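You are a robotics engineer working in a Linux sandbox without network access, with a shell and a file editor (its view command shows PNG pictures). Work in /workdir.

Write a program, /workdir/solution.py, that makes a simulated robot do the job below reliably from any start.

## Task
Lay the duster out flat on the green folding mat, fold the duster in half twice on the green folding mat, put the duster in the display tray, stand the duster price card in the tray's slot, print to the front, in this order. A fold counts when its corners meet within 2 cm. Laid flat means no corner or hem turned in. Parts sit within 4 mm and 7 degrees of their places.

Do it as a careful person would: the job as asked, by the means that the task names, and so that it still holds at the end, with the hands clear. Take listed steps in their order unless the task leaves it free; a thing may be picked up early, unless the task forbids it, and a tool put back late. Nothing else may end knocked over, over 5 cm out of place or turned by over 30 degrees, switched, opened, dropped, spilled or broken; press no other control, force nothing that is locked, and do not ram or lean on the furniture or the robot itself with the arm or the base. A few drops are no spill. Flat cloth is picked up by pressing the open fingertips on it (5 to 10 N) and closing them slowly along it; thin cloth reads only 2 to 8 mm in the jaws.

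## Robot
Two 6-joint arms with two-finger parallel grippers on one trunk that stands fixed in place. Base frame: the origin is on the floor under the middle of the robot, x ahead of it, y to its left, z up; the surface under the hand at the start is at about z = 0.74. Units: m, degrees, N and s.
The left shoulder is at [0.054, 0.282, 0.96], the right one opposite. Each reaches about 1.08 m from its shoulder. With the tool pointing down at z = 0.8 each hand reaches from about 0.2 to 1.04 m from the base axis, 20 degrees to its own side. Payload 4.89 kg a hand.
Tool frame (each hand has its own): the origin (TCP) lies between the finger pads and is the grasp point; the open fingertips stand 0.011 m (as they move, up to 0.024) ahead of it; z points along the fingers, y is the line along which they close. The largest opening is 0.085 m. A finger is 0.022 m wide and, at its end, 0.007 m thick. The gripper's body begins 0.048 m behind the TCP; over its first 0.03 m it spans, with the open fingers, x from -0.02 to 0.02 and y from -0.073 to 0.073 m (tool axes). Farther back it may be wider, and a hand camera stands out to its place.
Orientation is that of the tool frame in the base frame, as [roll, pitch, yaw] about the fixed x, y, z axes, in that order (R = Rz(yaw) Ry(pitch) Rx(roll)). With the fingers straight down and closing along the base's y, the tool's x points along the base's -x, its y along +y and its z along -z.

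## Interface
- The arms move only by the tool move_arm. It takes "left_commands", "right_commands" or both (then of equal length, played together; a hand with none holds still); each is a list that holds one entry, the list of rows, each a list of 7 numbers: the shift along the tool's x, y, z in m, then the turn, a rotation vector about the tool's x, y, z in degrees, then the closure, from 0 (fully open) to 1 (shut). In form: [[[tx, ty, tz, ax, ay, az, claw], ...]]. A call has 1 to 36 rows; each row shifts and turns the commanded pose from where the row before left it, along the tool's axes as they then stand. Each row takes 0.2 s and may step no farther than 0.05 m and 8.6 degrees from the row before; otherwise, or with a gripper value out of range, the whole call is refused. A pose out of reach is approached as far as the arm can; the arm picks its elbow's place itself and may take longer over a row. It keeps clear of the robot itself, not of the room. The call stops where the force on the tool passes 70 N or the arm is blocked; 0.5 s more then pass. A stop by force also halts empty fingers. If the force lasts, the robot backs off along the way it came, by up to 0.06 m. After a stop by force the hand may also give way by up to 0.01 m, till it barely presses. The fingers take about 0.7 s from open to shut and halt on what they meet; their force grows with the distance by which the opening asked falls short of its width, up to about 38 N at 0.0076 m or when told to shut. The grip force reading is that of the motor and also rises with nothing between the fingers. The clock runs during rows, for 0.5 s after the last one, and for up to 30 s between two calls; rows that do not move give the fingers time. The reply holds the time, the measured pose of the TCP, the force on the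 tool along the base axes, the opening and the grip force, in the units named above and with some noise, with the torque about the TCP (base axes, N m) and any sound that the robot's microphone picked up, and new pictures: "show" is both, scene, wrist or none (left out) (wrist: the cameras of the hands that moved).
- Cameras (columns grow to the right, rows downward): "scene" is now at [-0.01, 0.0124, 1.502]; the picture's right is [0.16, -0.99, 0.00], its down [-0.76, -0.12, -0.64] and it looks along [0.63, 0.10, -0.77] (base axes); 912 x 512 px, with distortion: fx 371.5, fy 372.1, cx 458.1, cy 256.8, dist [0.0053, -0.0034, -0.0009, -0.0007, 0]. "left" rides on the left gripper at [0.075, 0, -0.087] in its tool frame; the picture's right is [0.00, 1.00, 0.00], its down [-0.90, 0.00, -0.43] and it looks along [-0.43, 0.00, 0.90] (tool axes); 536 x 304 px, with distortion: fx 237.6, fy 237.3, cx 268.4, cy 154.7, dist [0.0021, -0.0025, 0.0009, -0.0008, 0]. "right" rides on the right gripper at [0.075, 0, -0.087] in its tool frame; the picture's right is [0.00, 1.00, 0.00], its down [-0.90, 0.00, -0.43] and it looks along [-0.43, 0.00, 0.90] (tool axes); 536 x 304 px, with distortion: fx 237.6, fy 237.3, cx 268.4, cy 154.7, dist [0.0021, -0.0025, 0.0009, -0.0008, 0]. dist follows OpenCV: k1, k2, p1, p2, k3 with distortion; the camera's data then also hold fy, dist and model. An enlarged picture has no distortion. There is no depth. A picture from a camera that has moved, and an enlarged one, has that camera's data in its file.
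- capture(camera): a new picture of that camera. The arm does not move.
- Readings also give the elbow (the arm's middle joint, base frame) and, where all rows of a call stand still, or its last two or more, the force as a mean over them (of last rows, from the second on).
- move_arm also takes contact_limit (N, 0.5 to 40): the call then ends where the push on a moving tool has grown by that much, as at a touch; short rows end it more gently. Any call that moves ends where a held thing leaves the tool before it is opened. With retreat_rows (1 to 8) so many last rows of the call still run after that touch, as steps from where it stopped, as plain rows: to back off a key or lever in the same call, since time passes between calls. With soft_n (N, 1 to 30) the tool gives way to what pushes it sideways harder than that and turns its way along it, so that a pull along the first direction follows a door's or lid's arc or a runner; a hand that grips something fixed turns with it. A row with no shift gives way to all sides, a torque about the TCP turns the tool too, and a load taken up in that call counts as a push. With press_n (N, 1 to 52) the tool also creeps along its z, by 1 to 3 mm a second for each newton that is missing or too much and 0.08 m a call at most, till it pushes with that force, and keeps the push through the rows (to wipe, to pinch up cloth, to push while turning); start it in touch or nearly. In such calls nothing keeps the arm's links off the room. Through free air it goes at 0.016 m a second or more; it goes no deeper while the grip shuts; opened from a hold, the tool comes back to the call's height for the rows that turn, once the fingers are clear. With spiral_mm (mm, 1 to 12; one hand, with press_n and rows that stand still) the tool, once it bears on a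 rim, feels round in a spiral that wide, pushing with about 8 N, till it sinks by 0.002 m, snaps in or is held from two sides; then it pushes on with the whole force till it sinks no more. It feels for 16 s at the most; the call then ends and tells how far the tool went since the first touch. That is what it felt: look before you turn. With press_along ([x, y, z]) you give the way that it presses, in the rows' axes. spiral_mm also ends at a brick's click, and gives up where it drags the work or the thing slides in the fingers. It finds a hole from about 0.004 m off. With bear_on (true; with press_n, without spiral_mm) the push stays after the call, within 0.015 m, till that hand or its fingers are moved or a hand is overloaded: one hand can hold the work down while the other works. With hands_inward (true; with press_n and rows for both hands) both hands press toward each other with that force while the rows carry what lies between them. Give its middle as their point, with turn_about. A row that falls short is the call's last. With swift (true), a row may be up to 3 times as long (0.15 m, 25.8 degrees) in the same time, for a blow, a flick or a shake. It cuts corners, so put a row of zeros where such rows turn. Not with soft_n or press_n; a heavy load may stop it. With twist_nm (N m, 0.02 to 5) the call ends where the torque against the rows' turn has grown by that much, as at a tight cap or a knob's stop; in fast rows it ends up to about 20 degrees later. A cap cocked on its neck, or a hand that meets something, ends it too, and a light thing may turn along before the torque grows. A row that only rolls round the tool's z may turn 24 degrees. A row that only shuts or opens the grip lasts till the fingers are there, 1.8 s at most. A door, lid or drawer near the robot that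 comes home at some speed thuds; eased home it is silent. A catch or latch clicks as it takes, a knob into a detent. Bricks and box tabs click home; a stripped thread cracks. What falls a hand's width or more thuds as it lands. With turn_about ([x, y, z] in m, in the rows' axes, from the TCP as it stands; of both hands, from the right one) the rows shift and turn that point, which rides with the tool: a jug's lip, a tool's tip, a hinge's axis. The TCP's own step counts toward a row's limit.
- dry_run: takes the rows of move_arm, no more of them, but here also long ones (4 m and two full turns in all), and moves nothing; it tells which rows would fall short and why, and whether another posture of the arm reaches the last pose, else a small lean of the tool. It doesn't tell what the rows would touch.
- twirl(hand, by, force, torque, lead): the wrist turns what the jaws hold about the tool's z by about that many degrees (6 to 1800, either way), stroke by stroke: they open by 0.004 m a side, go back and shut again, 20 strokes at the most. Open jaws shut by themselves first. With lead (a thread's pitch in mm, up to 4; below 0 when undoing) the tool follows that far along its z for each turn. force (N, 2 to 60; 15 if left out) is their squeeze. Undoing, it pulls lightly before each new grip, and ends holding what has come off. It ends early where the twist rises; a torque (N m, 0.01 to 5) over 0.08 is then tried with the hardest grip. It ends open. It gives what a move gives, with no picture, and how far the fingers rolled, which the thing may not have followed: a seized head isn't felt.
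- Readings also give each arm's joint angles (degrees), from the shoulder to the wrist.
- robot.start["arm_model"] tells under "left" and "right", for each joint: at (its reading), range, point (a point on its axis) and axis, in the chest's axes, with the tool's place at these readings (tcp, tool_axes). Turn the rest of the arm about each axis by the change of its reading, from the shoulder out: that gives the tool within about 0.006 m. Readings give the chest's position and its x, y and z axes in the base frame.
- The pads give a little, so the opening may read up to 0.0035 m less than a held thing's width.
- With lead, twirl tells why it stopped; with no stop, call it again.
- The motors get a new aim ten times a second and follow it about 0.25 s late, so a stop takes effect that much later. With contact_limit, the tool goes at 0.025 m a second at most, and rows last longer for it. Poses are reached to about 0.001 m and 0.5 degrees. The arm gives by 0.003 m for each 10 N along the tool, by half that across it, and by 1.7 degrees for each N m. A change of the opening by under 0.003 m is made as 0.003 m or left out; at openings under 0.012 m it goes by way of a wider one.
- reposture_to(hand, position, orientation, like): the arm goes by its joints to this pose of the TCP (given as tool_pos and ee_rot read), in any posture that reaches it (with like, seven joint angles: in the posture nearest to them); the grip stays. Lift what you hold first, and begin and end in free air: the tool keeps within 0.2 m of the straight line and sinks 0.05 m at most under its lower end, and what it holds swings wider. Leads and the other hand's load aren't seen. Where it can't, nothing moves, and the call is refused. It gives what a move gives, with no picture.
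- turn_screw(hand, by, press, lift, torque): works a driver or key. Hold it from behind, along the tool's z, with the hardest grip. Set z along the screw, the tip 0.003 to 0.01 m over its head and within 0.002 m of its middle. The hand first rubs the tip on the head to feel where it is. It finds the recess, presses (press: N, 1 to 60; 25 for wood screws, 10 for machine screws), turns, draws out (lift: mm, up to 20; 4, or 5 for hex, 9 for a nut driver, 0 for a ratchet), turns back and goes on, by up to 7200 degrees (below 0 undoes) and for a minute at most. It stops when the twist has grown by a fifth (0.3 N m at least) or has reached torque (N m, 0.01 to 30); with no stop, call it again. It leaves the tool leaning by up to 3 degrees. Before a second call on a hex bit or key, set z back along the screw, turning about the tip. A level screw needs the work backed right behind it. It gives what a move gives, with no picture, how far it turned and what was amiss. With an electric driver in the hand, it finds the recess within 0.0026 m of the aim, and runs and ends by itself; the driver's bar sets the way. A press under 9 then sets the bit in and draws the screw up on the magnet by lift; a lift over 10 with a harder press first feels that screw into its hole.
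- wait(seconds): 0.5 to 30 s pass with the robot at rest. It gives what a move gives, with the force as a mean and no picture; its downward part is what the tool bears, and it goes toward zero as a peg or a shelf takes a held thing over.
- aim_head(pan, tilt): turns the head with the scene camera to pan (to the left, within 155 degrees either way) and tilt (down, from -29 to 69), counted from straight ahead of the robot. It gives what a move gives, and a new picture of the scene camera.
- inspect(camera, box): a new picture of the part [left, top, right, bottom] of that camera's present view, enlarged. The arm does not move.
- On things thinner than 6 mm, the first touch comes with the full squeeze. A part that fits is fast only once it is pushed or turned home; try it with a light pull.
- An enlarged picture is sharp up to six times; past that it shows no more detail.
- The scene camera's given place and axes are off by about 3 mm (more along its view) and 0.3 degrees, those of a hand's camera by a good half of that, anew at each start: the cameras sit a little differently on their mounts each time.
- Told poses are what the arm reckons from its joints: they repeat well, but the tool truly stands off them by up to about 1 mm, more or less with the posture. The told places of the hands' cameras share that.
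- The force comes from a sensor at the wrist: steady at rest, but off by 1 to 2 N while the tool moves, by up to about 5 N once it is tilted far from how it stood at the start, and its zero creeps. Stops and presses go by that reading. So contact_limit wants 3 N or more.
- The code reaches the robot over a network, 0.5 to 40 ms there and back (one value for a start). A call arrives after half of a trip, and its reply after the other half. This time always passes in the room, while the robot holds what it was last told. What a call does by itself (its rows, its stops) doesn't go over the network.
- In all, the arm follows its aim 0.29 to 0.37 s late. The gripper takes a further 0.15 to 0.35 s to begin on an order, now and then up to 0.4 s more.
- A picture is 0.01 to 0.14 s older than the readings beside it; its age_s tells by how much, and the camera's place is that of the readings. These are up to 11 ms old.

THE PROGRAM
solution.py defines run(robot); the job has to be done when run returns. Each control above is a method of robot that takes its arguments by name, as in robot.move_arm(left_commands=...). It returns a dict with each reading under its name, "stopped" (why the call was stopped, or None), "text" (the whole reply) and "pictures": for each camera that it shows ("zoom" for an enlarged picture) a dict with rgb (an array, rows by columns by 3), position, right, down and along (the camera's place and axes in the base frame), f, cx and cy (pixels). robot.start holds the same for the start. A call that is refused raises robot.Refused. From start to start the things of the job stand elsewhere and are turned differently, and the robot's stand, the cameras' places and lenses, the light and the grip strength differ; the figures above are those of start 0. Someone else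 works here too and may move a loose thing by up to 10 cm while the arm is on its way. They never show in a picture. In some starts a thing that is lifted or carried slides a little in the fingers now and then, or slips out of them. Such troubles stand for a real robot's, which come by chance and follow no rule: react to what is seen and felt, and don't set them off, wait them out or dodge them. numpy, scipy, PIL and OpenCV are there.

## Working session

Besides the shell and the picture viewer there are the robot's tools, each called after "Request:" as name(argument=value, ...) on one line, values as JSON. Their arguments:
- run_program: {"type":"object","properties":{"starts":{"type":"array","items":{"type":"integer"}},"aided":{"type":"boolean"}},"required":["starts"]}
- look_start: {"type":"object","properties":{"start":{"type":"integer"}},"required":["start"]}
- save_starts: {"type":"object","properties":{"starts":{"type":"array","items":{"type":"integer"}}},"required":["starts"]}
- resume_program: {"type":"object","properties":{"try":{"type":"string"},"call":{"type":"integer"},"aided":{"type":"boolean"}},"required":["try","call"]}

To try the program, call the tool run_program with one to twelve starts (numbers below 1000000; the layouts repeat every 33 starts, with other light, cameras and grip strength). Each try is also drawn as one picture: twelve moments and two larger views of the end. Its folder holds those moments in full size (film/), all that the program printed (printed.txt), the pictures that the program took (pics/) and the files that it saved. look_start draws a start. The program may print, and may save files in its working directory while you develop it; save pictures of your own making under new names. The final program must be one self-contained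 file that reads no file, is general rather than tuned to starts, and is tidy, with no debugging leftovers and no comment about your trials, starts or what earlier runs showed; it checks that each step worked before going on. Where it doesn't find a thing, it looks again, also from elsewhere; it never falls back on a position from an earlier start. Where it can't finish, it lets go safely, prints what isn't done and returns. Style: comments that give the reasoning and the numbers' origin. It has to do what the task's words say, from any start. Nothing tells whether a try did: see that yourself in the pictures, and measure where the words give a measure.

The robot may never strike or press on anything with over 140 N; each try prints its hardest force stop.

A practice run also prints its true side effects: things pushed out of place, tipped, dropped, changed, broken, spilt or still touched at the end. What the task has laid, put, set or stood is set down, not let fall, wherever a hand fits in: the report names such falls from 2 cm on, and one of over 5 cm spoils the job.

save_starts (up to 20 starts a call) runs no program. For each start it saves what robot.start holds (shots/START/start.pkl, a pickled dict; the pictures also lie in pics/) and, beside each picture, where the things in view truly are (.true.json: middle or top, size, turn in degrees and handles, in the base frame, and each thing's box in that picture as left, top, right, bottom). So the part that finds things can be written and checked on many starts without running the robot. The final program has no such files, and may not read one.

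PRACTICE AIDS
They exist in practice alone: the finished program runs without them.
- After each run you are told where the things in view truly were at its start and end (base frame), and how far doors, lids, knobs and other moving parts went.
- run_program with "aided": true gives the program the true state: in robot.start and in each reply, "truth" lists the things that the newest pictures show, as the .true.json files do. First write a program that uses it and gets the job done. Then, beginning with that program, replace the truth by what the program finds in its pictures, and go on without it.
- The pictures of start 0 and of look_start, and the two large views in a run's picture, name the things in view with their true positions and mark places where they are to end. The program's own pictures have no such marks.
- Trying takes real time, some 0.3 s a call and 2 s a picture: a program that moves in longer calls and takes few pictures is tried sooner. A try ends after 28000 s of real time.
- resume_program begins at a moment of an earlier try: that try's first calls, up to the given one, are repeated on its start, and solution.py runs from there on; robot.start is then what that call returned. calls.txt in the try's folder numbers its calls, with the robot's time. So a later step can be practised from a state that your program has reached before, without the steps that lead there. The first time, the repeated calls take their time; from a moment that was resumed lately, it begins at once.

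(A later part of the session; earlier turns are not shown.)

```bash
cd /workdir; cat src/a1.py src/a2.py
```

```text
import re
from collections import namedtuple

import cv2
import numpy as np
from scipy import ndimage, optimize
from scipy.spatial.transform import Rotation

HANDS = ('left', 'right')
SIDE = {'left': -1, 'right': 1}
X, Y, UP = np.eye(3)
ZERO = np.zeros(3)
JAW = 0.085          # largest opening
MAT_TOP = 0.742      # the given table height and the 2 mm mat
MAT = np.array([0.40, 0.39])


class Setback(Exception):
    """A step did not work, or cannot be done as things lie."""


# ---------------------------------------------------------------- geometry

def point(x, y, z=0.):
    return np.array([x, y, z], float)


def norm(v):
    return float(np.linalg.norm(v))


def unit(v):
    return np.asarray(v, float) / max(norm(v), 1e-9)


def level(v):
    return point(v[0], v[1])


def toward(degrees):
    return point(np.cos(np.radians(degrees)), np.sin(np.radians(degrees)))


def across(v):
    """The level direction a quarter turn to the left of v."""
    return np.cross(UP, v)


def bearing(v):
    return float(np.degrees(np.arctan2(v[1], v[0])))


def wrap(degrees):
    return (degrees + 180) % 360 - 180


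# A place of a hand: the TCP, the bearing that its camera looks along (the fingers close across it),
# and the lean, a level vector in degrees that points the way the fingertips lean.
Pose = namedtuple('Pose', 'at heading lean', defaults=(ZERO,))
CAMERA = point(0.075, 0, -0.087)     # in the tool frame, as given


def axes(pose):
    swing = Rotation.from_rotvec(np.radians(np.cross(pose.lean, UP)))
    return (swing * Rotation.from_euler('z', pose.heading, degrees=True)).as_matrix() @ np.diag([-1., 1., -1.])


def shifted(pose, by):
    return pose._replace(at=pose.at + by)


def tip_length(opening):
    """How far the fingertips stand ahead of the TCP: they swing forward as they close."""
    return float(np.interp(opening, [0, 0.03, 0.04, 0.06, JAW], [0.024, 0.0235, 0.0225, 0.019, 0.011]))


def to_tips(tool, opening):
    """From the TCP to the spot under the middle of the fingertips, at the height of their lowest edge."""
    edge = 0.011 * abs(tool[2, 0]) + (0.007 + opening / 2) * abs(tool[2, 1])
    return tip_length(opening) * tool[:, 2] - edge * UP


def on_tips(spot, heading, lean=ZERO, opening=0.):
    return Pose(spot - to_tips(axes(Pose(spot, heading, lean)), opening), heading, lean)


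def hand_balls(pose, opening):
    """The hand as balls (middles, radii): fingers, links, knuckles, body, camera and wrist."""
    half = opening / 2
    balls = [(0, side * y, z, r) for side in (-1, 1) for y, z, r in
             ((half + 0.002, 0.008, 0.013), (half + 0.012, -0.022, 0.018), (0.043 + half / 4, -0.063, 0.022))]
    balls = np.array(balls + [(0, 0, -0.1, 0.042), (0, 0, -0.16, 0.042), (*CAMERA, 0.03), (0, 0, -0.24, 0.06)])
    return pose.at + balls[:, :3] @ axes(pose).T, balls[:, 3]


# ---------------------------------------------------------------- moving

class Arms:
    """Readings and moves in a work frame, which is set on the mat once that is found."""

    def __init__(self, robot):
        self.robot = robot
        self.now = robot.start
        self.origin, self.frame = MAT_TOP * UP, np.eye(3)
        self.closure = {h: float(np.clip(1 - self.width(h) / JAW, 0, 1)) for h in HANDS}

    def local(self, place):
        return (np.asarray(place, float) - self.origin) @ self.frame

    def base(self, hand):
        return self.local(np.add(self.robot.start['chest position'], self.robot.start['arm_model'][hand]['point'][0]))

    def at(self, hand):
        return self.local(self.now[hand + '_tool_pos'])

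    def tool(self, hand):
        return self.frame.T @ Rotation.from_euler('xyz', self.now[hand + '_ee_rot'], degrees=True).as_matrix()

    def force(self, hand):
        return np.array(self.now[hand + '_contact_force'], float) @ self.frame

    def width(self, hand):
        return self.now[hand + '_grip_width']

    def holds(self, hand):
        """Empty jaws read 0; a single layer of cloth or the card reads 1.3 mm or more."""
        return self.closure[hand] == 1 and self.width(hand) > 0.0007

    def tips(self, hand):
        return self.at(hand) + to_tips(self.tool(hand), self.width(hand))

    def pose(self, hand):
        tool = self.tool(hand)
        lean = unit(level(tool[:, 2])) * np.degrees(np.arccos(np.clip(-tool[2, 2], -1, 1)))
        upright = Rotation.from_rotvec(np.radians(np.cross(lean, UP))).inv().apply(tool[:, 0])
        return Pose(self.at(hand), bearing(-upright), lean)

    # The link lengths below are read off robot.start['arm_model'].

    def plane(self, hand, pose):
        """The wrist's middle, and the bearing of the plane that the long links swing in, 0.134 m beside it."""
        wrist = pose.at - 0.242 * axes(pose)[:, 2] - self.base(hand)
        return wrist, bearing(wrist) - SIDE[hand] * np.degrees(np.arcsin(0.134 / max(norm(wrist[:2]), 0.2)))

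    def reaches(self, hand, pose):
        """The two long links span 0.817 m; 2 cm are kept in hand, as a straight elbow follows badly."""
        wrist, plane = self.plane(hand, pose)
        normal = toward(plane + 90)
        span = wrist + 0.1 * unit(np.cross(normal, axes(pose)[:, 2]))
        return norm(span - (span @ normal) * normal) < 0.797

    def twist(self, hand, pose):
        """About the reading of the last joint, which stops at 175 degrees either way."""
        return wrap(pose.heading - self.plane(hand, pose)[1])

    def reach(self, hand, spot, heading, lean=ZERO, opening=0., square=False, most=60):
        """The fingertips on spot, leaning away from the shoulder no more than it takes to get there.

        With square the lean stays across the closing line, so that both fingers stand equally low."""
        out = unit(level(spot - self.base(hand)))
        if square:
            out = toward(heading) * np.sign(out @ toward(heading))
        for extra in np.arange(0, 90, 1.5):
            pose = on_tips(spot, heading, lean + extra * out, opening)
            if norm(pose.lean) > most:
                break
            if self.reaches(hand, pose):
                return pose
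        raise Setback(f'a place is out of the {hand} hand\'s reach')

    def rows(self, ways, step):
        """Rows that lead the hands through their lists of poses in step, and the row that ends each leg."""
        now = {h: self.pose(h) for h in ways}
        rows, ends = {h: [] for h in ways}, []
        for leg in zip(*ways.values()):
            goal = dict(zip(ways, leg))
            turn = {h: wrap(goal[h].heading - now[h].heading) for h in ways}
            for h in ways:      # the long way round where the short one would run into the joint's stop
                turn[h] += 360 * round((self.twist(h, goal[h]) - self.twist(h, now[h]) - turn[h]) / 360)
            count = 1 + int(max(max(norm(goal[h].at - now[h].at) / step,
                                    np.hypot(turn[h], norm(goal[h].lean - now[h].lean)) / 8) for h in ways))
            for h in ways:
                a, b = now[h], goal[h]
                track = [axes(Pose(None, a.heading + turn[h] * k, a.lean + (b.lean - a.lean) * k))
                         for k in np.linspace(0, 1, count + 1)]
                rows[h] += [[*(p.T @ (b.at - a.at) / count), *Rotation.from_matrix(p.T @ q).as_rotvec(degrees=True)]
                            for p, q in zip(track, track[1:])]
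            now = goal
            ends.append(len(rows[h]))
        return rows, ends

    def send(self, rows, **options):
        commands = {h + '_commands': [[[float(x) for x in row] for row in rows[h]]] for h in rows}
        self.now = self.robot.move_arm(**commands, **options)
        for h in rows:
            self.closure[h] = rows[h][-1][6]
        for k in self.now:  #D
            if 'reach' in k: print('  REACH', k[:5], self.now[k])  #D
        return self.now['stopped']

    def move(self, ways, step=0.045, opening=None, rest=0, **options):
        """Takes each hand through its poses, with one opening or one for each; tells whether all got to the last."""
        rows, ends = self.rows(ways, step)
        counts = np.diff([0] + ends[:-1] + [ends[-1] + rest])
        for h in ways:
            closure = self.closure[h] if opening is None else 1 - np.asarray(opening) / JAW
            closures = np.repeat(np.broadcast_to(closure, len(ends)), counts)
            rows[h] = [row + [closure] for row, closure in zip(rows[h] + [[0.] * 6] * rest, closures)]
        for first in range(0, ends[-1] + rest, 36):
            stopped = self.send({h: rows[h][first:first + 36] for h in ways}, **options)
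            if stopped:
                print('  MOVE', stopped[:90])  #D
                return False
        miss = max(norm(self.at(h) - ways[h][-1].at) for h in ways)  #D
        if miss > 0.006: print('  MISS', round(miss, 3), list(ways))  #D
        return all(norm(self.at(h) - ways[h][-1].at) < 0.012 for h in ways)

    def grip(self, hands, openings, **options):
        """Runs the jaws through these openings. The hair of a shift keeps each row at 0.2 s."""
        return self.send({h: [[0.0004 * (-1) ** k, 0, 0, 0, 0, 0, 1 - opening / JAW]
                              for k, opening in enumerate(openings)] for h in hands}, **options)

    def aside(self, hand, by):
        """The present pose, shifted, and leaning more if it must."""
        return self.reach(hand, self.tips(hand) + by, *self.pose(hand)[1:], self.width(hand), most=70)

    def rise(self, hands, by, **options):
        return self.move({h: [self.aside(h, by * UP)] for h in hands}, **options)

    def gaze(self, hand, target, distance, heading, lean=ZERO):
        """The pose whose camera has target at this distance, in the part of its picture that the fingers leave free."""
        out = unit(level(target - self.base(hand)))
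        sight = unit([-0.29, 0, 1])      # in the tool frame: midway between the picture's top and the fingertips
        for extra in np.arange(0, 45, 2.):
            pose = Pose(target, heading, lean + extra * out)
            pose = shifted(pose, -axes(pose) @ (CAMERA + distance * sight))
            if self.reaches(hand, pose):
                break
        return pose


# ---------------------------------------------------------------- seeing

class View:
    """A picture, with its camera placed in the work frame."""

    def __init__(self, picture, arms):
        self.rgb = np.asarray(picture['rgb'], np.float32)
        self.eye = arms.local(picture['position'])
        self.axes = np.array([picture[k] for k in ('right', 'down', 'along')]) @ arms.frame
        self.focal = np.array([picture['f'], picture.get('fy', picture['f'])])
        self.middle = np.array([picture['cx'], picture['cy']])
        self.dist = np.array(picture.get('dist', np.zeros(5)), float)

    def pixels(self, places):
        d = (np.asarray(places) - self.eye) @ self.axes.T
        x, y = np.moveaxis(np.clip(d[..., :2] / np.maximum(d[..., 2:], 1e-3), -2, 2), -1, 0)
        k1, k2, p1, p2, k3 = self.dist
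        r2 = x * x + y * y
        radial = 1 + r2 * (k1 + r2 * (k2 + r2 * k3))
        bent = [x * radial + 2 * p1 * x * y + p2 * (r2 + 2 * x * x), y * radial + p1 * (r2 + 2 * y * y) + 2 * p2 * x * y]
        return np.stack(bent, -1) * self.focal + self.middle

    def colours(self, places):
        """The colours seen at a grid of places; black outside the picture."""
        at = self.pixels(places).astype(np.float32)
        return cv2.remap(self.rgb, at[..., 0], at[..., 1], cv2.INTER_LINEAR)

    def moved(self, places, origin, normal):
        """Where the lines of sight to places meet the plane through origin."""
        rays = places - self.eye
        return self.eye + rays * ((origin - self.eye) @ normal) / (rays @ normal)[..., None]


class Patch:
    """Views from one place drawn to scale on a plane: columns run along first, rows along second."""

    def __init__(self, views, middle, half, pitch=0.001, first=X, second=Y):
        count = np.round(np.broadcast_to(half, 2) / pitch).astype(int)
        self.pitch, self.steps = pitch, np.array([first, second]) * pitch
        self.corner = middle - count @ self.steps
        cells = np.stack(np.meshgrid(*(np.arange(2 * n + 1) for n in count)), -1)
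        self.places = self.place(cells)
        self.view = views[0]
        self.rgb = np.max([view.colours(self.places) for view in views], 0)
        self.r, self.g, self.b = np.moveaxis(cv2.GaussianBlur(self.rgb, (0, 0), 0.8), -1, 0)

    def place(self, cells):
        return self.corner + np.asarray(cells) @ self.steps

    def sample(self, image, places):
        cells = (np.asarray(places) - self.corner) @ np.linalg.pinv(self.steps)
        return ndimage.map_coordinates(image.astype(np.float32), [cells[..., 1], cells[..., 0]], order=1)

    # Colours are told by the channels' ratios, which shade and exposure leave alone.

    def green(self):
        return (self.g > 1.35 * self.r + 2) & (self.g > 1.08 * self.b)

    def red(self):
        return (self.r > 1.45 * self.g + 6) & (self.r > 1.45 * self.b + 6) & (self.g < 1.6 * self.b + 6)

    def yellowish(self):
        """Duster, card and wood. A blurred edge is taken where the colour has fallen to about half."""
        yellow = np.minimum(self.r, self.g) - self.b
        near = ndimage.maximum_filter(yellow, int(0.009 / self.pitch))
        return (yellow > 0.42 * near) & (yellow > 0.25 * self.g + 4)

    def hue(self):
        """0 for red, 1 for pure yellow: wood is at 0.6, the duster at 0.8, the card at 1."""
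        return (self.g - self.b) / np.maximum(self.r - self.b, 1)

    def piece(self, mask, least, low=-9, high=9, join=0.):
        """The mask's largest piece of such a hue and area, with like ones within join of it; or None."""
        closed = cv2.morphologyEx(mask.astype(np.uint8), cv2.MORPH_CLOSE, np.ones((5, 5), np.uint8))
        count, labels, stats, middles = cv2.connectedComponentsWithStats(closed)
        hue, areas = self.hue(), stats[:, 4] * self.pitch ** 2
        like = [k for k in range(1, count) if areas[k] > least / 8 and low < np.median(hue[labels == k]) < high]
        main = max(like, key=areas.__getitem__, default=0)
        like = [k for k in like if norm(middles[k] - middles[main]) * self.pitch <= join]
        return ndimage.binary_fill_holes(np.isin(labels, like)) if areas[like].sum() > least else None

    def stripes(self):
        """How much redder than the cloth round it each place is: the duster's check reads 0.1 to 0.3."""
        hue = np.where(self.yellowish() | (self.r > self.b + 30), self.hue(), 1).clip(0, 1)
        size = np.ones((int(0.007 / self.pitch) | 1,) * 2, np.uint8)
        return cv2.morphologyEx(hue.astype(np.float32), cv2.MORPH_BLACKHAT, size)

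    def outline(self, mask):
        """The places along the rim of the mask's largest piece."""
        rims = cv2.findContours(mask.astype(np.uint8), cv2.RETR_EXTERNAL, cv2.CHAIN_APPROX_NONE)[0]
        return self.place(max(rims, key=cv2.contourArea)[:, 0]) if rims else np.zeros((0, 3))

    def fit(self, mask, model, starts):
        """The parameters with which the points of model cast the mask's convex outline, and the mean miss.

        The two outlines are compared by how far they reach in each of 48 directions."""
        first, second = self.steps / self.pitch
        fan = np.array([np.cos(a) * first + np.sin(a) * second for a in np.arange(48) * np.pi / 24]).T
        seen = (self.places[mask] @ fan).max(0)

        def miss(values):
            return (self.view.moved(model(*values), self.corner, np.cross(first, second)) @ fan).max(0) - seen
        best = min((optimize.least_squares(miss, start, loss='cauchy', f_scale=2 * self.pitch, x_scale='jac')
                    for start in starts), key=lambda result: result.cost)
        return best.x, float(np.abs(best.fun).mean())


def bounding_box(places):
    """Middle, sides and bearing (within 45 degrees) of the smallest rectangle round these places."""
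    middle, sides, turn = cv2.minAreaRect(places[:, :2].astype(np.float32))
    quarters = round(turn / 90)
    return point(*middle), np.roll(sides, quarters), turn - 90 * quarters


def find_mat(view, near, half):
    """The mat's middle and the bearing of the side that the tray stands at, or None."""
    patch = Patch([view], near, half, 0.003)
    rim = patch.outline(ndimage.binary_opening(patch.green(), iterations=2))
    if len(rim) < 100:
        return None
    middle, sides, turn = bounding_box(rim)
    beside = np.linalg.norm(patch.places - middle, axis=-1) < 0.5
    tray = ndimage.binary_opening(patch.red() & beside, iterations=4)
    if np.abs(sides - MAT.mean()).max() > 0.025 or tray.sum() * patch.pitch ** 2 < 0.01:
        return None
    return middle, turn + 90 * round((bearing(patch.places[tray].mean(0) - middle) - turn) / 90)
```

```bash
cd /workdir; cat src/a2b.py src/a3.py src/a4.py
```

```text
# Sizes of the things, with heights counted from the mat's top. The table is 2 mm lower.
TABLE, RIM, SLOT_TOP, STAND_TOP = -0.002, 0.027, 0.048, 0.022
SLOT_BACK, SLOT_LENGTH, SLOT_DEPTH = 0.116, 0.101, 0.018
CARD_LENGTH, CARD_HEIGHT, CARD_TOP = 0.098, 0.072, 0.076
Thing = namedtuple('Thing', 'at turn')


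def box(xs, ys, zs):
    return np.array([(x, y, z) for x in xs for y in ys for z in zs], float)


def placed(shape, thing):
    along = toward(thing.turn)
    return thing.at + shape @ np.array([along, across(along), UP])


TRAY = np.vstack([box((-0.11, 0.11), (-0.1, 0.1), (TABLE, RIM)), box((-0.1, 0.1), (-0.11, 0.11), (TABLE, RIM)),
                  box((-0.107, 0.107), (-0.107, 0.107), (TABLE, RIM)),
                  box((-0.055, 0.055), (0.11, 0.122), (TABLE, SLOT_TOP))])
STAND = box((-0.06, 0.06), (-0.025, 0.025), (TABLE, STAND_TOP))
STANDING_CARD = box((-CARD_LENGTH / 2, CARD_LENGTH / 2), (0,), (STAND_TOP, CARD_TOP))


def locate(patch, mask, shape, turns, within):
    """The upright thing of this shape that casts the mask, or None."""
    if mask is None:
        return None
    x, y, _ = patch.places[mask].mean(0)
    (x, y, turn), miss = patch.fit(mask, lambda x, y, turn: placed(shape, Thing(point(x, y), turn)),
                                   [(x, y, turn) for turn in turns])
    return Thing(point(x, y), turn) if miss < within else None


def find_tray(views, near):
    """The tray's middle and turn; its slot is at the back, a quarter turn to the left of that."""
    patch = Patch(views, near + RIM * UP, 0.3, 0.002)
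    return locate(patch, patch.piece(ndimage.binary_opening(patch.red()), 0.004), TRAY, (0, 90, 180, 270), 0.005)


def find_stand(views, near):
    patch = Patch(views, near + STAND_TOP * UP, 0.3, 0.0015)
    yellow = np.minimum(patch.r, patch.g) - patch.b
    wood = ndimage.binary_opening((yellow > 0.25 * patch.g + 2) & (abs(patch.hue() - 0.65) < 0.22), iterations=2)
    # The card may cut the stand's picture in two.
    stand = locate(patch, patch.piece(wood, 0.0015, 0.45, 0.69, join=0.08), STAND, (-60, 0, 60), 0.007)
    return stand and Thing(stand.at, wrap(2 * stand.turn) / 2)


def card_mask(patch):
    """The card is yellow all round its print."""
    return patch.piece(patch.yellowish() & (patch.hue() > 0.9), 5e-4)


def find_slot(view, tray):
    """The two ends of as much of the tray's slot as is in view: a thin dark line with red on both sides."""
    along = toward(tray.turn)
    patch = Patch([view], placed(point(0, SLOT_BACK, SLOT_TOP), tray), (0.066, 0.014), 0.0003, along, across(along))
    redness, red, places = patch.r - patch.g, patch.red(), patch.places[7:-7]      # the banks are 7 rows off
    banks = np.minimum(redness[:-14], redness[14:])
    contrast = np.where(red[:-14] & red[14:], 1 - redness[7:-7] / np.maximum(banks, 1), 0)
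    dark = ndimage.binary_opening(contrast > max(0.45 * np.percentile(contrast.max(0), 70), 0.1), np.ones((1, 9)))
    row = np.argmax(ndimage.uniform_filter1d(dark.sum(1), 5))
    dark[np.abs(np.arange(len(dark)) - row) > 8] = False
    if dark.any(0).sum() * patch.pitch < 0.04:
        return None
    middle, way, _ = line_through(places.swapaxes(0, 1)[dark.T])
    run = (places[dark] - middle) @ way
    return middle + np.outer((run.min(), run.max()), way)


DUSTER = 0.317       # its side
CHECK = 0.059        # the pitch of its five red lines each way; the outer ones run 0.04 m from the hems
CLOTH = 0.002        # the height of one layer
# Corners and hems are counted round from the front left; hem k runs from corner k to the next.
CORNERS = np.array([(-1, -1, 0), (1, -1, 0), (1, 1, 0), (-1, 1, 0)]) * DUSTER / 2
FRONT, RIGHT, BACK, LEFT = range(4)
Corner = namedtuple('Corner', 'at inward merit')


def line_through(places):
    """A point of the best line, its direction from the first place to the last, and the scatter about it."""
    middle = places.mean(0)
    _, spread, directions = np.linalg.svd(places - middle, full_matrices=False)
    return middle, directions[0] * np.sign(directions[0] @ (places[-1] - places[0])), spread[1] / len(places) ** 0.5


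class Duster:
    """The duster as one patch shows it."""

    def __init__(self, patch, mask):
        self.patch, self.mask = patch, mask
        self.stripes = patch.stripes() * ndimage.binary_erosion(mask, iterations=2)
        self.cells = patch.places[mask]
        self.middle, self.area = self.cells.mean(0), mask.sum() * patch.pitch ** 2
        rim = ndimage.gaussian_filter1d(patch.outline(mask), 1.5, axis=0, mode='wrap')
        way = np.r_[0, np.cumsum(np.linalg.norm(np.diff(rim, axis=0), axis=1))]
        self.rim = np.stack([np.interp(np.arange(0, way[-1], 0.002), way, c) for c in rim.T], 1)     # every 2 mm
        self.square = self.check()
        self.ends, self.bows = self.quadrangle()

    def inward(self, place, radius=0.04):
        near = np.linalg.norm(self.cells - place, axis=1) < radius
        return unit(level(self.cells[near].mean(0) - place))

    def corner(self, k):
        """A true corner is square, has straight hems, and a red line meets each hem some 0.04 m from it."""
        tip = self.rim[k]
        hems = [line_through(self.rim.take(k + side * np.arange(3, 21), axis=0, mode='wrap')) for side in (-1, 1)]
        a, b = hems[0][1], hems[1][1]
        angle = np.degrees(np.arccos(np.clip(a @ b, -1, 1)))
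        blunt = max(abs(across(d) @ (tip - p)) for p, d, _ in hems)
        shape = np.exp(-((angle - 92) / 35) ** 2 - ((hems[0][2] + hems[1][2]) / 0.003) ** 2 - (blunt / 0.007) ** 2)
        reach, run = np.linspace(0.031, 0.043, 13)[:, None, None], np.linspace(0.005, 0.04, 18)[:, None]
        check = min(self.patch.sample(self.stripes, tip + reach * p + run * q).mean(1).max() for p, q in ((a, b), (b, a)))
        return Corner(tip, self.inward(tip), shape * (0.4 + 0.6 * min(check / 0.08, 1)))

    def corners(self):
        """Every place where the outline juts out, with its merit (0 to 1) as a corner of the cloth."""
        jut = np.linalg.norm(self.rim - (np.roll(self.rim, 10, 0) + np.roll(self.rim, -10, 0)) / 2, axis=1)
        outside = self.patch.sample(ndimage.uniform_filter(self.mask.astype(float), int(0.03 / self.patch.pitch)), self.rim) < 0.46
        peaks = (jut == ndimage.maximum_filter1d(jut, 17, mode='wrap')) & (jut > 0.004) & outside
        return [self.corner(k) for k in np.flatnonzero(peaks)]

    def handles(self):
        """The two places, from left to right, that are most likely the ends of one hem."""
        def worth(pair):
            a, b = pair
            span, line = norm(b.at - a.at), unit(b.at - a.at)
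            one_sided = abs(np.sign((self.cells - a.at) @ across(line)).mean())
            return (a.merit + b.merit + 0.4 * one_sided + 8 * min(span, 0.3) - 30 * max(span - DUSTER - 0.02, 0)
                    - 1.5 * (1 - line[0]))
        corners = self.corners()
        return max(((a, b) for a in corners for b in corners if b.at[0] > a.at[0]), key=worth)

    def check(self):
        """Where the duster would lie if it were flat, going by the turn and the phase of its check."""
        weights = (self.stripes[self.mask] - 0.04).clip(0)
        cells, weights = self.cells[weights > 0], weights[weights > 0]

        def wave(turn):
            return weights @ np.exp(2j * np.pi * (cells @ toward(turn)) / CHECK)
        turn = max(np.arange(-45., 45), key=lambda turn: abs(wave(turn)) + abs(wave(turn + 90)))
        middle = ZERO
        for along in (turn, turn + 90):
            seen = self.rim @ toward(along)
            line = np.angle(wave(along)) * CHECK / (2 * np.pi)
            middle = middle + toward(along) * (line + CHECK * round(((seen.min() + seen.max()) / 2 - line) / CHECK))
        return Thing(middle, turn)

    def quadrangle(self):
        """The outline's farthest places along the check's diagonals, in the order of CORNERS, and how far each side bows."""
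        picks = [np.argmax(self.rim @ toward(self.square.turn + bearing(corner))) for corner in CORNERS]
        ends, bows = self.rim[picks], []
        for a, b in zip(picks, np.roll(picks, -1)):
            arcs = [np.arange(p, p + (q - p) % len(self.rim) + 1) for p, q in ((a, b), (b, a))]
            side = self.rim.take(min(arcs, key=len), axis=0, mode='wrap')
            bows.append(np.abs((side - self.rim[a]) @ across(unit(self.rim[b] - self.rim[a]))).max())
        return ends * [1, 1, 0], np.array(bows)

    def folds(self):
        """0, 1 or 2 if the duster lies neatly flat, folded once from side to side, or folded twice; else None.

        The least that turns in at a corner or hem is some 0.02 m; layers 0.02 m out of line widen a fold by 0.01 m."""
        sides = np.linalg.norm(np.roll(self.ends, -1, 0) - self.ends, axis=1)
        miss = np.linalg.norm(placed(CORNERS, self.square) - self.ends, axis=1).max()
        if sides.min() > 0.3 and sides.max() < DUSTER + 0.015 and miss < 0.012 and self.bows.max() < 0.011:
            return 0
        # Folded, the cloth fills the box round it; only the ends of a fold may be rounded.
        flat = placed(self.rim - self.square.at, Thing(ZERO, -self.square.turn))[:, :2]
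        low, high = np.percentile(flat, (8, 92), axis=0)
        half, whole = abs(high - low - DUSTER / 2 + 0.002) < 0.012, abs(high - low - DUSTER) < 0.012
        if half[0] and self.area > 0.93 * np.prod(high - low) and self.bows[LEFT] < 0.012:
            return 1 if whole[1] else 2 if half[1] else None
        return None

    def red_line(self, near, along, offsets):
        """Which of these offsets, to the left of the stretch from near along a way, has the most red on it."""
        run = np.linspace(0, 1, 25)[:, None] * along
        return max(offsets, key=lambda offset: self.patch.sample(self.stripes, near + offset * across(unit(along)) + run).mean())

    def crossing(self, side, share=0.5):
        """Where a red line meets this side of the outline, at about that share of its length; and the way inward."""
        inward = toward(self.square.turn + 90 * (side + 1))
        near = self.ends[side] + share * (self.ends[(side + 1) % 4] - self.ends[side])
        near = near + across(inward) * self.red_line(near + 0.01 * inward, 0.05 * inward, np.linspace(-0.02, 0.02, 41))
        return self.edge(near, inward), inward

    def edge(self, near, inward):
        """Where the line through near, along inward, meets the outline."""
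        rim = self.rim[np.linalg.norm(self.rim - near, axis=1) < 0.035] - near
        if not len(rim):
            raise Setback('the duster has no straight edge where one should be')
        return near + inward * (rim[np.argsort(np.abs(rim @ across(inward)))[:8]] @ inward).mean()

    def offset(self, view, place):
        """How far outline and check round place lie, in a close view, from where they were seen; None if gone."""
        close = Patch([view], point(*place[:2], CLOTH), 0.05)
        cloth = ndimage.binary_closing(np.pad(close.yellowish(), 3, 'edge'), iterations=2)[3:-3, 3:-3]
        now = np.dstack([cloth, 2 * close.stripes() * cloth]).astype(np.float32)
        then = np.dstack([self.patch.sample(image, close.places) for image in (self.mask, 2 * self.stripes)])
        now, then = (cv2.GaussianBlur(image, (0, 0), 1.5) for image in (now, then))
        play = 16       # mm
        misfit = cv2.matchTemplate(now, then[play:-play, play:-play], cv2.TM_SQDIFF) / (101 - 2 * play) ** 2
        shifts = np.moveaxis(np.mgrid[-play:play + 1, -play:play + 1], 0, -1)[..., ::-1]
        best = np.unravel_index(np.argmin(misfit + 1e-5 * (shifts ** 2).sum(-1)), misfit.shape)
        print('  offset', shifts[best], round(float(misfit[best]), 3))  #D
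        return shifts[best] @ close.steps if misfit[best] < 0.1 else None


def find_duster(patch):
    mask = patch.piece(patch.yellowish(), 0.004, 0.67, 0.93)
    return None if mask is None else Duster(patch, mask)


# ---------------------------------------------------------------- looking round, and the hands' basic moves

Grasp = namedtuple('Grasp', 'spot heading lean swing', defaults=(ZERO, 0.))


class Hands(Arms):
    def __init__(self, robot):
        super().__init__(robot)
        self.tray = self.stand = None
        self.span, self.grips = 0., {}
        self.mount = {}      # each hand's camera in its tool frame
        for h in HANDS:
            view = View(robot.start['pictures'][h], self)
            view.eye, view.axes = (view.eye - self.at(h)) @ self.tool(h), view.axes @ self.tool(h)
            self.mount[h] = view

    def zoom(self, hand, places):
        """An enlarged view of these places from the hand's camera."""
        camera = self.mount[hand]
        at = camera.pixels((np.asarray(places) - self.at(hand)) @ self.tool(hand))
        size = np.array(camera.rgb.shape[1::-1])
        low = np.clip(at.min(0), 0, size - 20)
        high = np.clip(at.max(0), low + 20, size)
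        picture = self.robot.inspect(camera=hand, box=[int(x) for x in (*low, *high)])['pictures']['zoom']
        keep(self, picture)  #D
        return View(picture, self)

    def shown(self, hand):
        keep(self, self.now['pictures'][hand])  #D
        return View(self.now['pictures'][hand], self)

    def set_frame(self, middle, turn):
        self.origin = self.origin + self.frame @ middle
        self.frame = self.frame @ Rotation.from_euler('z', turn, degrees=True).as_matrix()

    def find_work(self):
        """Sets the work frame on the mat: x toward the tray, y away from the table's front."""
        picture = self.robot.start['pictures']['scene']
        for pan in (0, -35, 35, -70, 70, None):
            mat = find_mat(View(picture, self), point(0.65, 0), (0.6, 1.0))
            if mat or pan is None:
                break
            # The hands may be in the way, so they are drawn back before the head looks round.
            self.move({h: [Pose(point(0.35, -SIDE[h] * 0.5, 0.35), -SIDE[h] * 30)] for h in HANDS})
            picture = self.robot.aim_head(pan=pan, tilt=45)['pictures']['scene']
        if not mat:
            raise Setback('the green mat is nowhere to be seen')
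        self.set_frame(*mat)
        self.near, self.far = sorted(HANDS, key=lambda h: norm(self.base(h)))
        self.look_out(show='wrist')
        mat = find_mat(self.shown(self.near), ZERO, 0.5)
        print('mat', mat)  #D
        if mat and norm(mat[0]) < 0.03:
            self.set_frame(*mat)

    def facing(self, hand, place):
        """The side of the mat that the hand looks along when it looks away from its shoulder."""
        return 90 * round(bearing(place - self.base(hand)) / 90)

    def look_out(self, **options):
        """One hand goes high over the mat and the other over the tray's side of it, leaning clear of the first."""
        mat, side = point(0, 0.01), point(0.32, 0.03)
        lean = ZERO if self.far == 'right' else 25 * Y
        self.move({self.near: [self.gaze(self.near, mat, 0.58, self.facing(self.near, mat))],
                   self.far: [self.gaze(self.far, side, 0.55, self.facing(self.far, side), lean)]},
                  opening=JAW, rest=1, **options)

    def survey(self):
        """Finds the duster, and notes where tray and card stand are now."""
        self.look_out()
        beside = [self.zoom(self.far, box((0.08, 0.52), (-0.25, 0.38), (0,)))]
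        self.tray = find_tray(beside, point(0.33, 0)) or self.tray
        self.stand = find_stand(beside, point(0.33, 0.1)) or self.stand
        # Two halves, one after the other along the picture's short side, give about 1 mm a pixel.
        along = toward(self.facing(self.near, ZERO))
        views = [self.zoom(self.near, placed(box(part, (-0.25, 0.25), (0,)), Thing(ZERO, bearing(along))))
                 for part in ((-0.24, 0.04), (0.03, 0.33))]
        duster = find_duster(Patch(views, point(0, 0.03, CLOTH), 0.32))
        seen(self, duster, views)  #D
        if duster is None:
            raise Setback('the duster is not on the mat')
        return duster

    def clearance(self, pose, opening):
        """The hand's distance from tray, card and stand, and from the goods beyond the mat's other side."""
        middles, radii = hand_balls(pose, opening)
        blocks = [(Thing(point(-0.46, 0), 0), point(0.2, 0.6, 0.11))]
        if self.tray:
            slot = Thing(placed(SLOT_BACK * Y, self.tray), self.tray.turn)
            blocks += [(Thing(placed(0.108 * toward(a), self.tray), self.tray.turn + a), point(0.003, 0.11, RIM))
                       for a in (0, 90, 180, 270)] + [(slot, point(0.055, 0.006, SLOT_TOP))]
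        if self.stand:
            blocks += [(self.stand, point(0.06, 0.025, STAND_TOP)), (self.stand, point(0.05, 0.003, CARD_TOP))]
        gaps = []
        for thing, half in blocks:
            along = toward(thing.turn)
            outside = np.abs((middles - thing.at) @ np.array([along, across(along), UP]).T) - half
            gaps.append((np.linalg.norm(outside.clip(0), axis=1) - radii).min())
        return min(gaps)

    def stance(self, hand, grasp, opening, play=0):
        """The pose for a grasp: either way round, turned by up to play and tilted as reach and neighbours ask."""
        options = []
        for turn in np.arange(-play, play + 1, 15):
            for heading in (grasp.heading + turn, grasp.heading + turn + 180):
                for tilt in (0, 10, -10, 20, -20, 30, -30):
                    try:
                        pose = self.reach(hand, grasp.spot, heading, grasp.lean + tilt * toward(heading), opening,
                                          square=opening > 0, most=max(45, norm(grasp.lean) + 8))
                    except Setback:
                        continue
                    twist, gap = self.twist(hand, pose), self.clearance(pose, opening)
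                    wound = max(abs(twist), abs(twist + grasp.swing - turn))
                    if wound < 155 and gap > -0.002:
                        cost = (norm(pose.lean - grasp.lean) + 0.6 * abs(turn) + 3000 * max(0.008 - gap, 0)
                                + 0.3 * max(wound - 115, 0) + 0.02 * abs(twist - self.twist(hand, self.pose(hand))))
                        options.append((cost, len(options), pose))
        if not options:
            raise Setback(f'the {hand} hand cannot get at the duster there')
        return min(options)[2]

    def close_in(self, duster, spots, poses, opening):
        """Hovers over the spots and looks: gives how far off the close views show them."""
        self.move({h: [self.reach(h, spots[h] - 0.1 * axes(p)[:, 2] + 0.01 * UP, *p[1:], opening, most=70)]
                   for h, p in poses.items()}, opening=opening, rest=1, show='wrist')
        offsets = {h: duster.offset(self.shown(h), spots[h]) for h in poses}
        if any(offset is None for offset in offsets.values()):
            raise Setback('the duster no longer lies where it was seen')
        return offsets

    def touch_down(self, poses, opening):
        """The last rows are short, as the arm cuts corners and the cloth may lie higher than thought."""
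        if not self.move({h: [shifted(p, z * UP) for z in (0.03, 0.01, 0)] for h, p in poses.items()}, opening=opening):
            raise Setback('a hand did not get down to the duster')

    def squeeze(self, hands, opening, force):
        """Presses the open fingertips on, shuts them in 2 s and lifts a little; gives the hands that hold nothing."""
        stopped = self.grip(hands, [opening] * 5 + list(np.linspace(opening, 0, 11)[1:]) + [0] * 3, press_n=force)
        for _ in range(2):      # a pleat that gives way between the pads ends the call early
            if stopped or max(self.width(h) for h in hands) > 0.012:
                stopped = self.grip(hands, [0] * 6, press_n=force)
        if not self.rise(hands, 0.012):      # so does one that is drawn thin as it is lifted
            self.rise(hands, 0.008)
        print(' squeeze', [self.width(h) for h in hands])  #D
        return [h for h in hands if self.width(h) < 0.0011]

    def pinch(self, duster, grasps, opening, force, play=0):
        """Pinches the duster up at each grasp. After a miss the hand tries wider and farther in."""
        poses = {h: self.stance(h, grasp, opening, play) for h, grasp in grasps.items()}
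        print(' stance', *[(h, round(p.heading), p.lean[:2].round()) for h, p in poses.items()])  #D
        offsets = self.close_in(duster, {h: grasp.spot for h, grasp in grasps.items()}, poses, opening)
        poses = {h: shifted(poses[h], offsets[h]) for h in poses}
        for _ in range(3):
            self.touch_down(poses, opening)
            empty = self.squeeze(list(poses), opening, force)
            if not empty:
                return
            poses = {h: shifted(poses[h], 0.01 * toward(grasps[h].heading) + 0.004 * UP) for h in empty}
            opening = min(opening + 0.01, 0.075)
        raise Setback('the duster could not be pinched up')

    def line(self):
        """The middle of the line from the left hand's fingertips to the right one's, and its bearing."""
        left, right = (self.tips(h) for h in HANDS)
        return (left + right) / 2, bearing(right - left)

    def lift(self, height, span=None, **options):
        """Notes how the hands hold the duster, relative to that line, and lifts it."""
        (x, y, _), turn = self.line()
        self.span = span or norm(level(self.tips('right') - self.tips('left')))
        self.grips = {h: self.pose(h).heading - turn for h in HANDS}
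        self.carry([(x, y, height, turn)], **options)

    def holding(self, hand, station, splay, lean):
        """The hand's pose with that line at a station (x, y, z, bearing); splay leans the fingers toward each other."""
        *middle, turn = station
        along = SIDE[hand] * toward(turn)
        return self.reach(hand, middle + along * self.span / 2, self.grips[hand] + turn, lean - splay * along)

    def carry(self, stations, splay=0, lean=ZERO, step=0.03, **options):
        """Takes the line through stations. The fingers lean as asked, or less where tray or card are in the way."""
        def poses(station):
            options = [[self.holding(h, station, splay, share * lean) for h in HANDS] for share in np.linspace(1, 0, 6)]
            return max(options, key=lambda pair: min(0.006, *(self.clearance(pose, 0.03) for pose in pair)))
        arrived = self.move(dict(zip(HANDS, zip(*map(poses, stations)))), step, **options)
        if not all(self.holds(h) for h in HANDS):
            raise Setback('the duster slipped from the fingers')
        if not arrived:
            raise Setback('the hands could not follow their way')

    def tauten(self, tension, most):
        """Moves the hands apart till the cloth between them pulls with tension, or they are most apart."""
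        line = unit(level(self.tips('right') - self.tips('left')))

        def pull(more):
            self.move({h: [shifted(self.pose(h), SIDE[h] * line * more / 2)] for h in HANDS}, rest=2)
            trace.append(f"{(self.tips('right') - self.tips('left')) @ line:.3f}:{(self.force('left') - self.force('right')) @ line / 2:.1f}")  #D
            return (self.force('left') - self.force('right')) @ line / 2
        # The readings' zero creeps, so it is taken anew where giving slack no longer lowers them.
        zero = (self.force('left') - self.force('right')) @ line / 2
        for _ in range(4):
            if zero < 0.8:
                break
            before, zero = zero, pull(-0.008)
            if before - zero < 0.5:
                break
        felt = 0.
        for _ in range(16):
            self.span = (self.tips('right') - self.tips('left')) @ line
            if abs(felt - tension) < 0.8 or (felt < tension and self.span > most):
                break
            more = 0.01 if felt < 0.4 else 0.004 if felt < tension else -min(0.001 * (1 + felt - tension), 0.01)
            felt = pull(more) - zero
        print(' taut', round(zero, 1), *trace); trace.clear()  #D

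    def let_go(self, hands, opening):
        self.grip(hands, [opening] * 3)
        self.move({h: [self.aside(h, by * UP - 0.03 * self.tool(h)[:, 2]) for by in (0, 0.06)] for h in hands})

    def stroke(self, poses, ways, force, opening=0., pace=0.03):
        """Presses the fingertips on the cloth and draws them along ways, at pace m a second."""
        self.touch_down(poses, opening)
        count = min(int(max(norm(way) for way in ways.values()) / (0.2 * pace)) + 2, 29)
        rows = {}
        for h, way in ways.items():
            shift = way @ self.tool(h)
            # Rows that all but stand still give the pressure time to build, and the arm time to arrive.
            rows[h] = [[*step, 0, 0, 0, 1 - opening / JAW] for step in
                       [unit(shift) * 0.0002] * 5 + [shift / count] * count + [unit(shift) * 0.0002] * 2]
        self.send(rows, press_n=force)
        self.rise(poses, 0.05)
```

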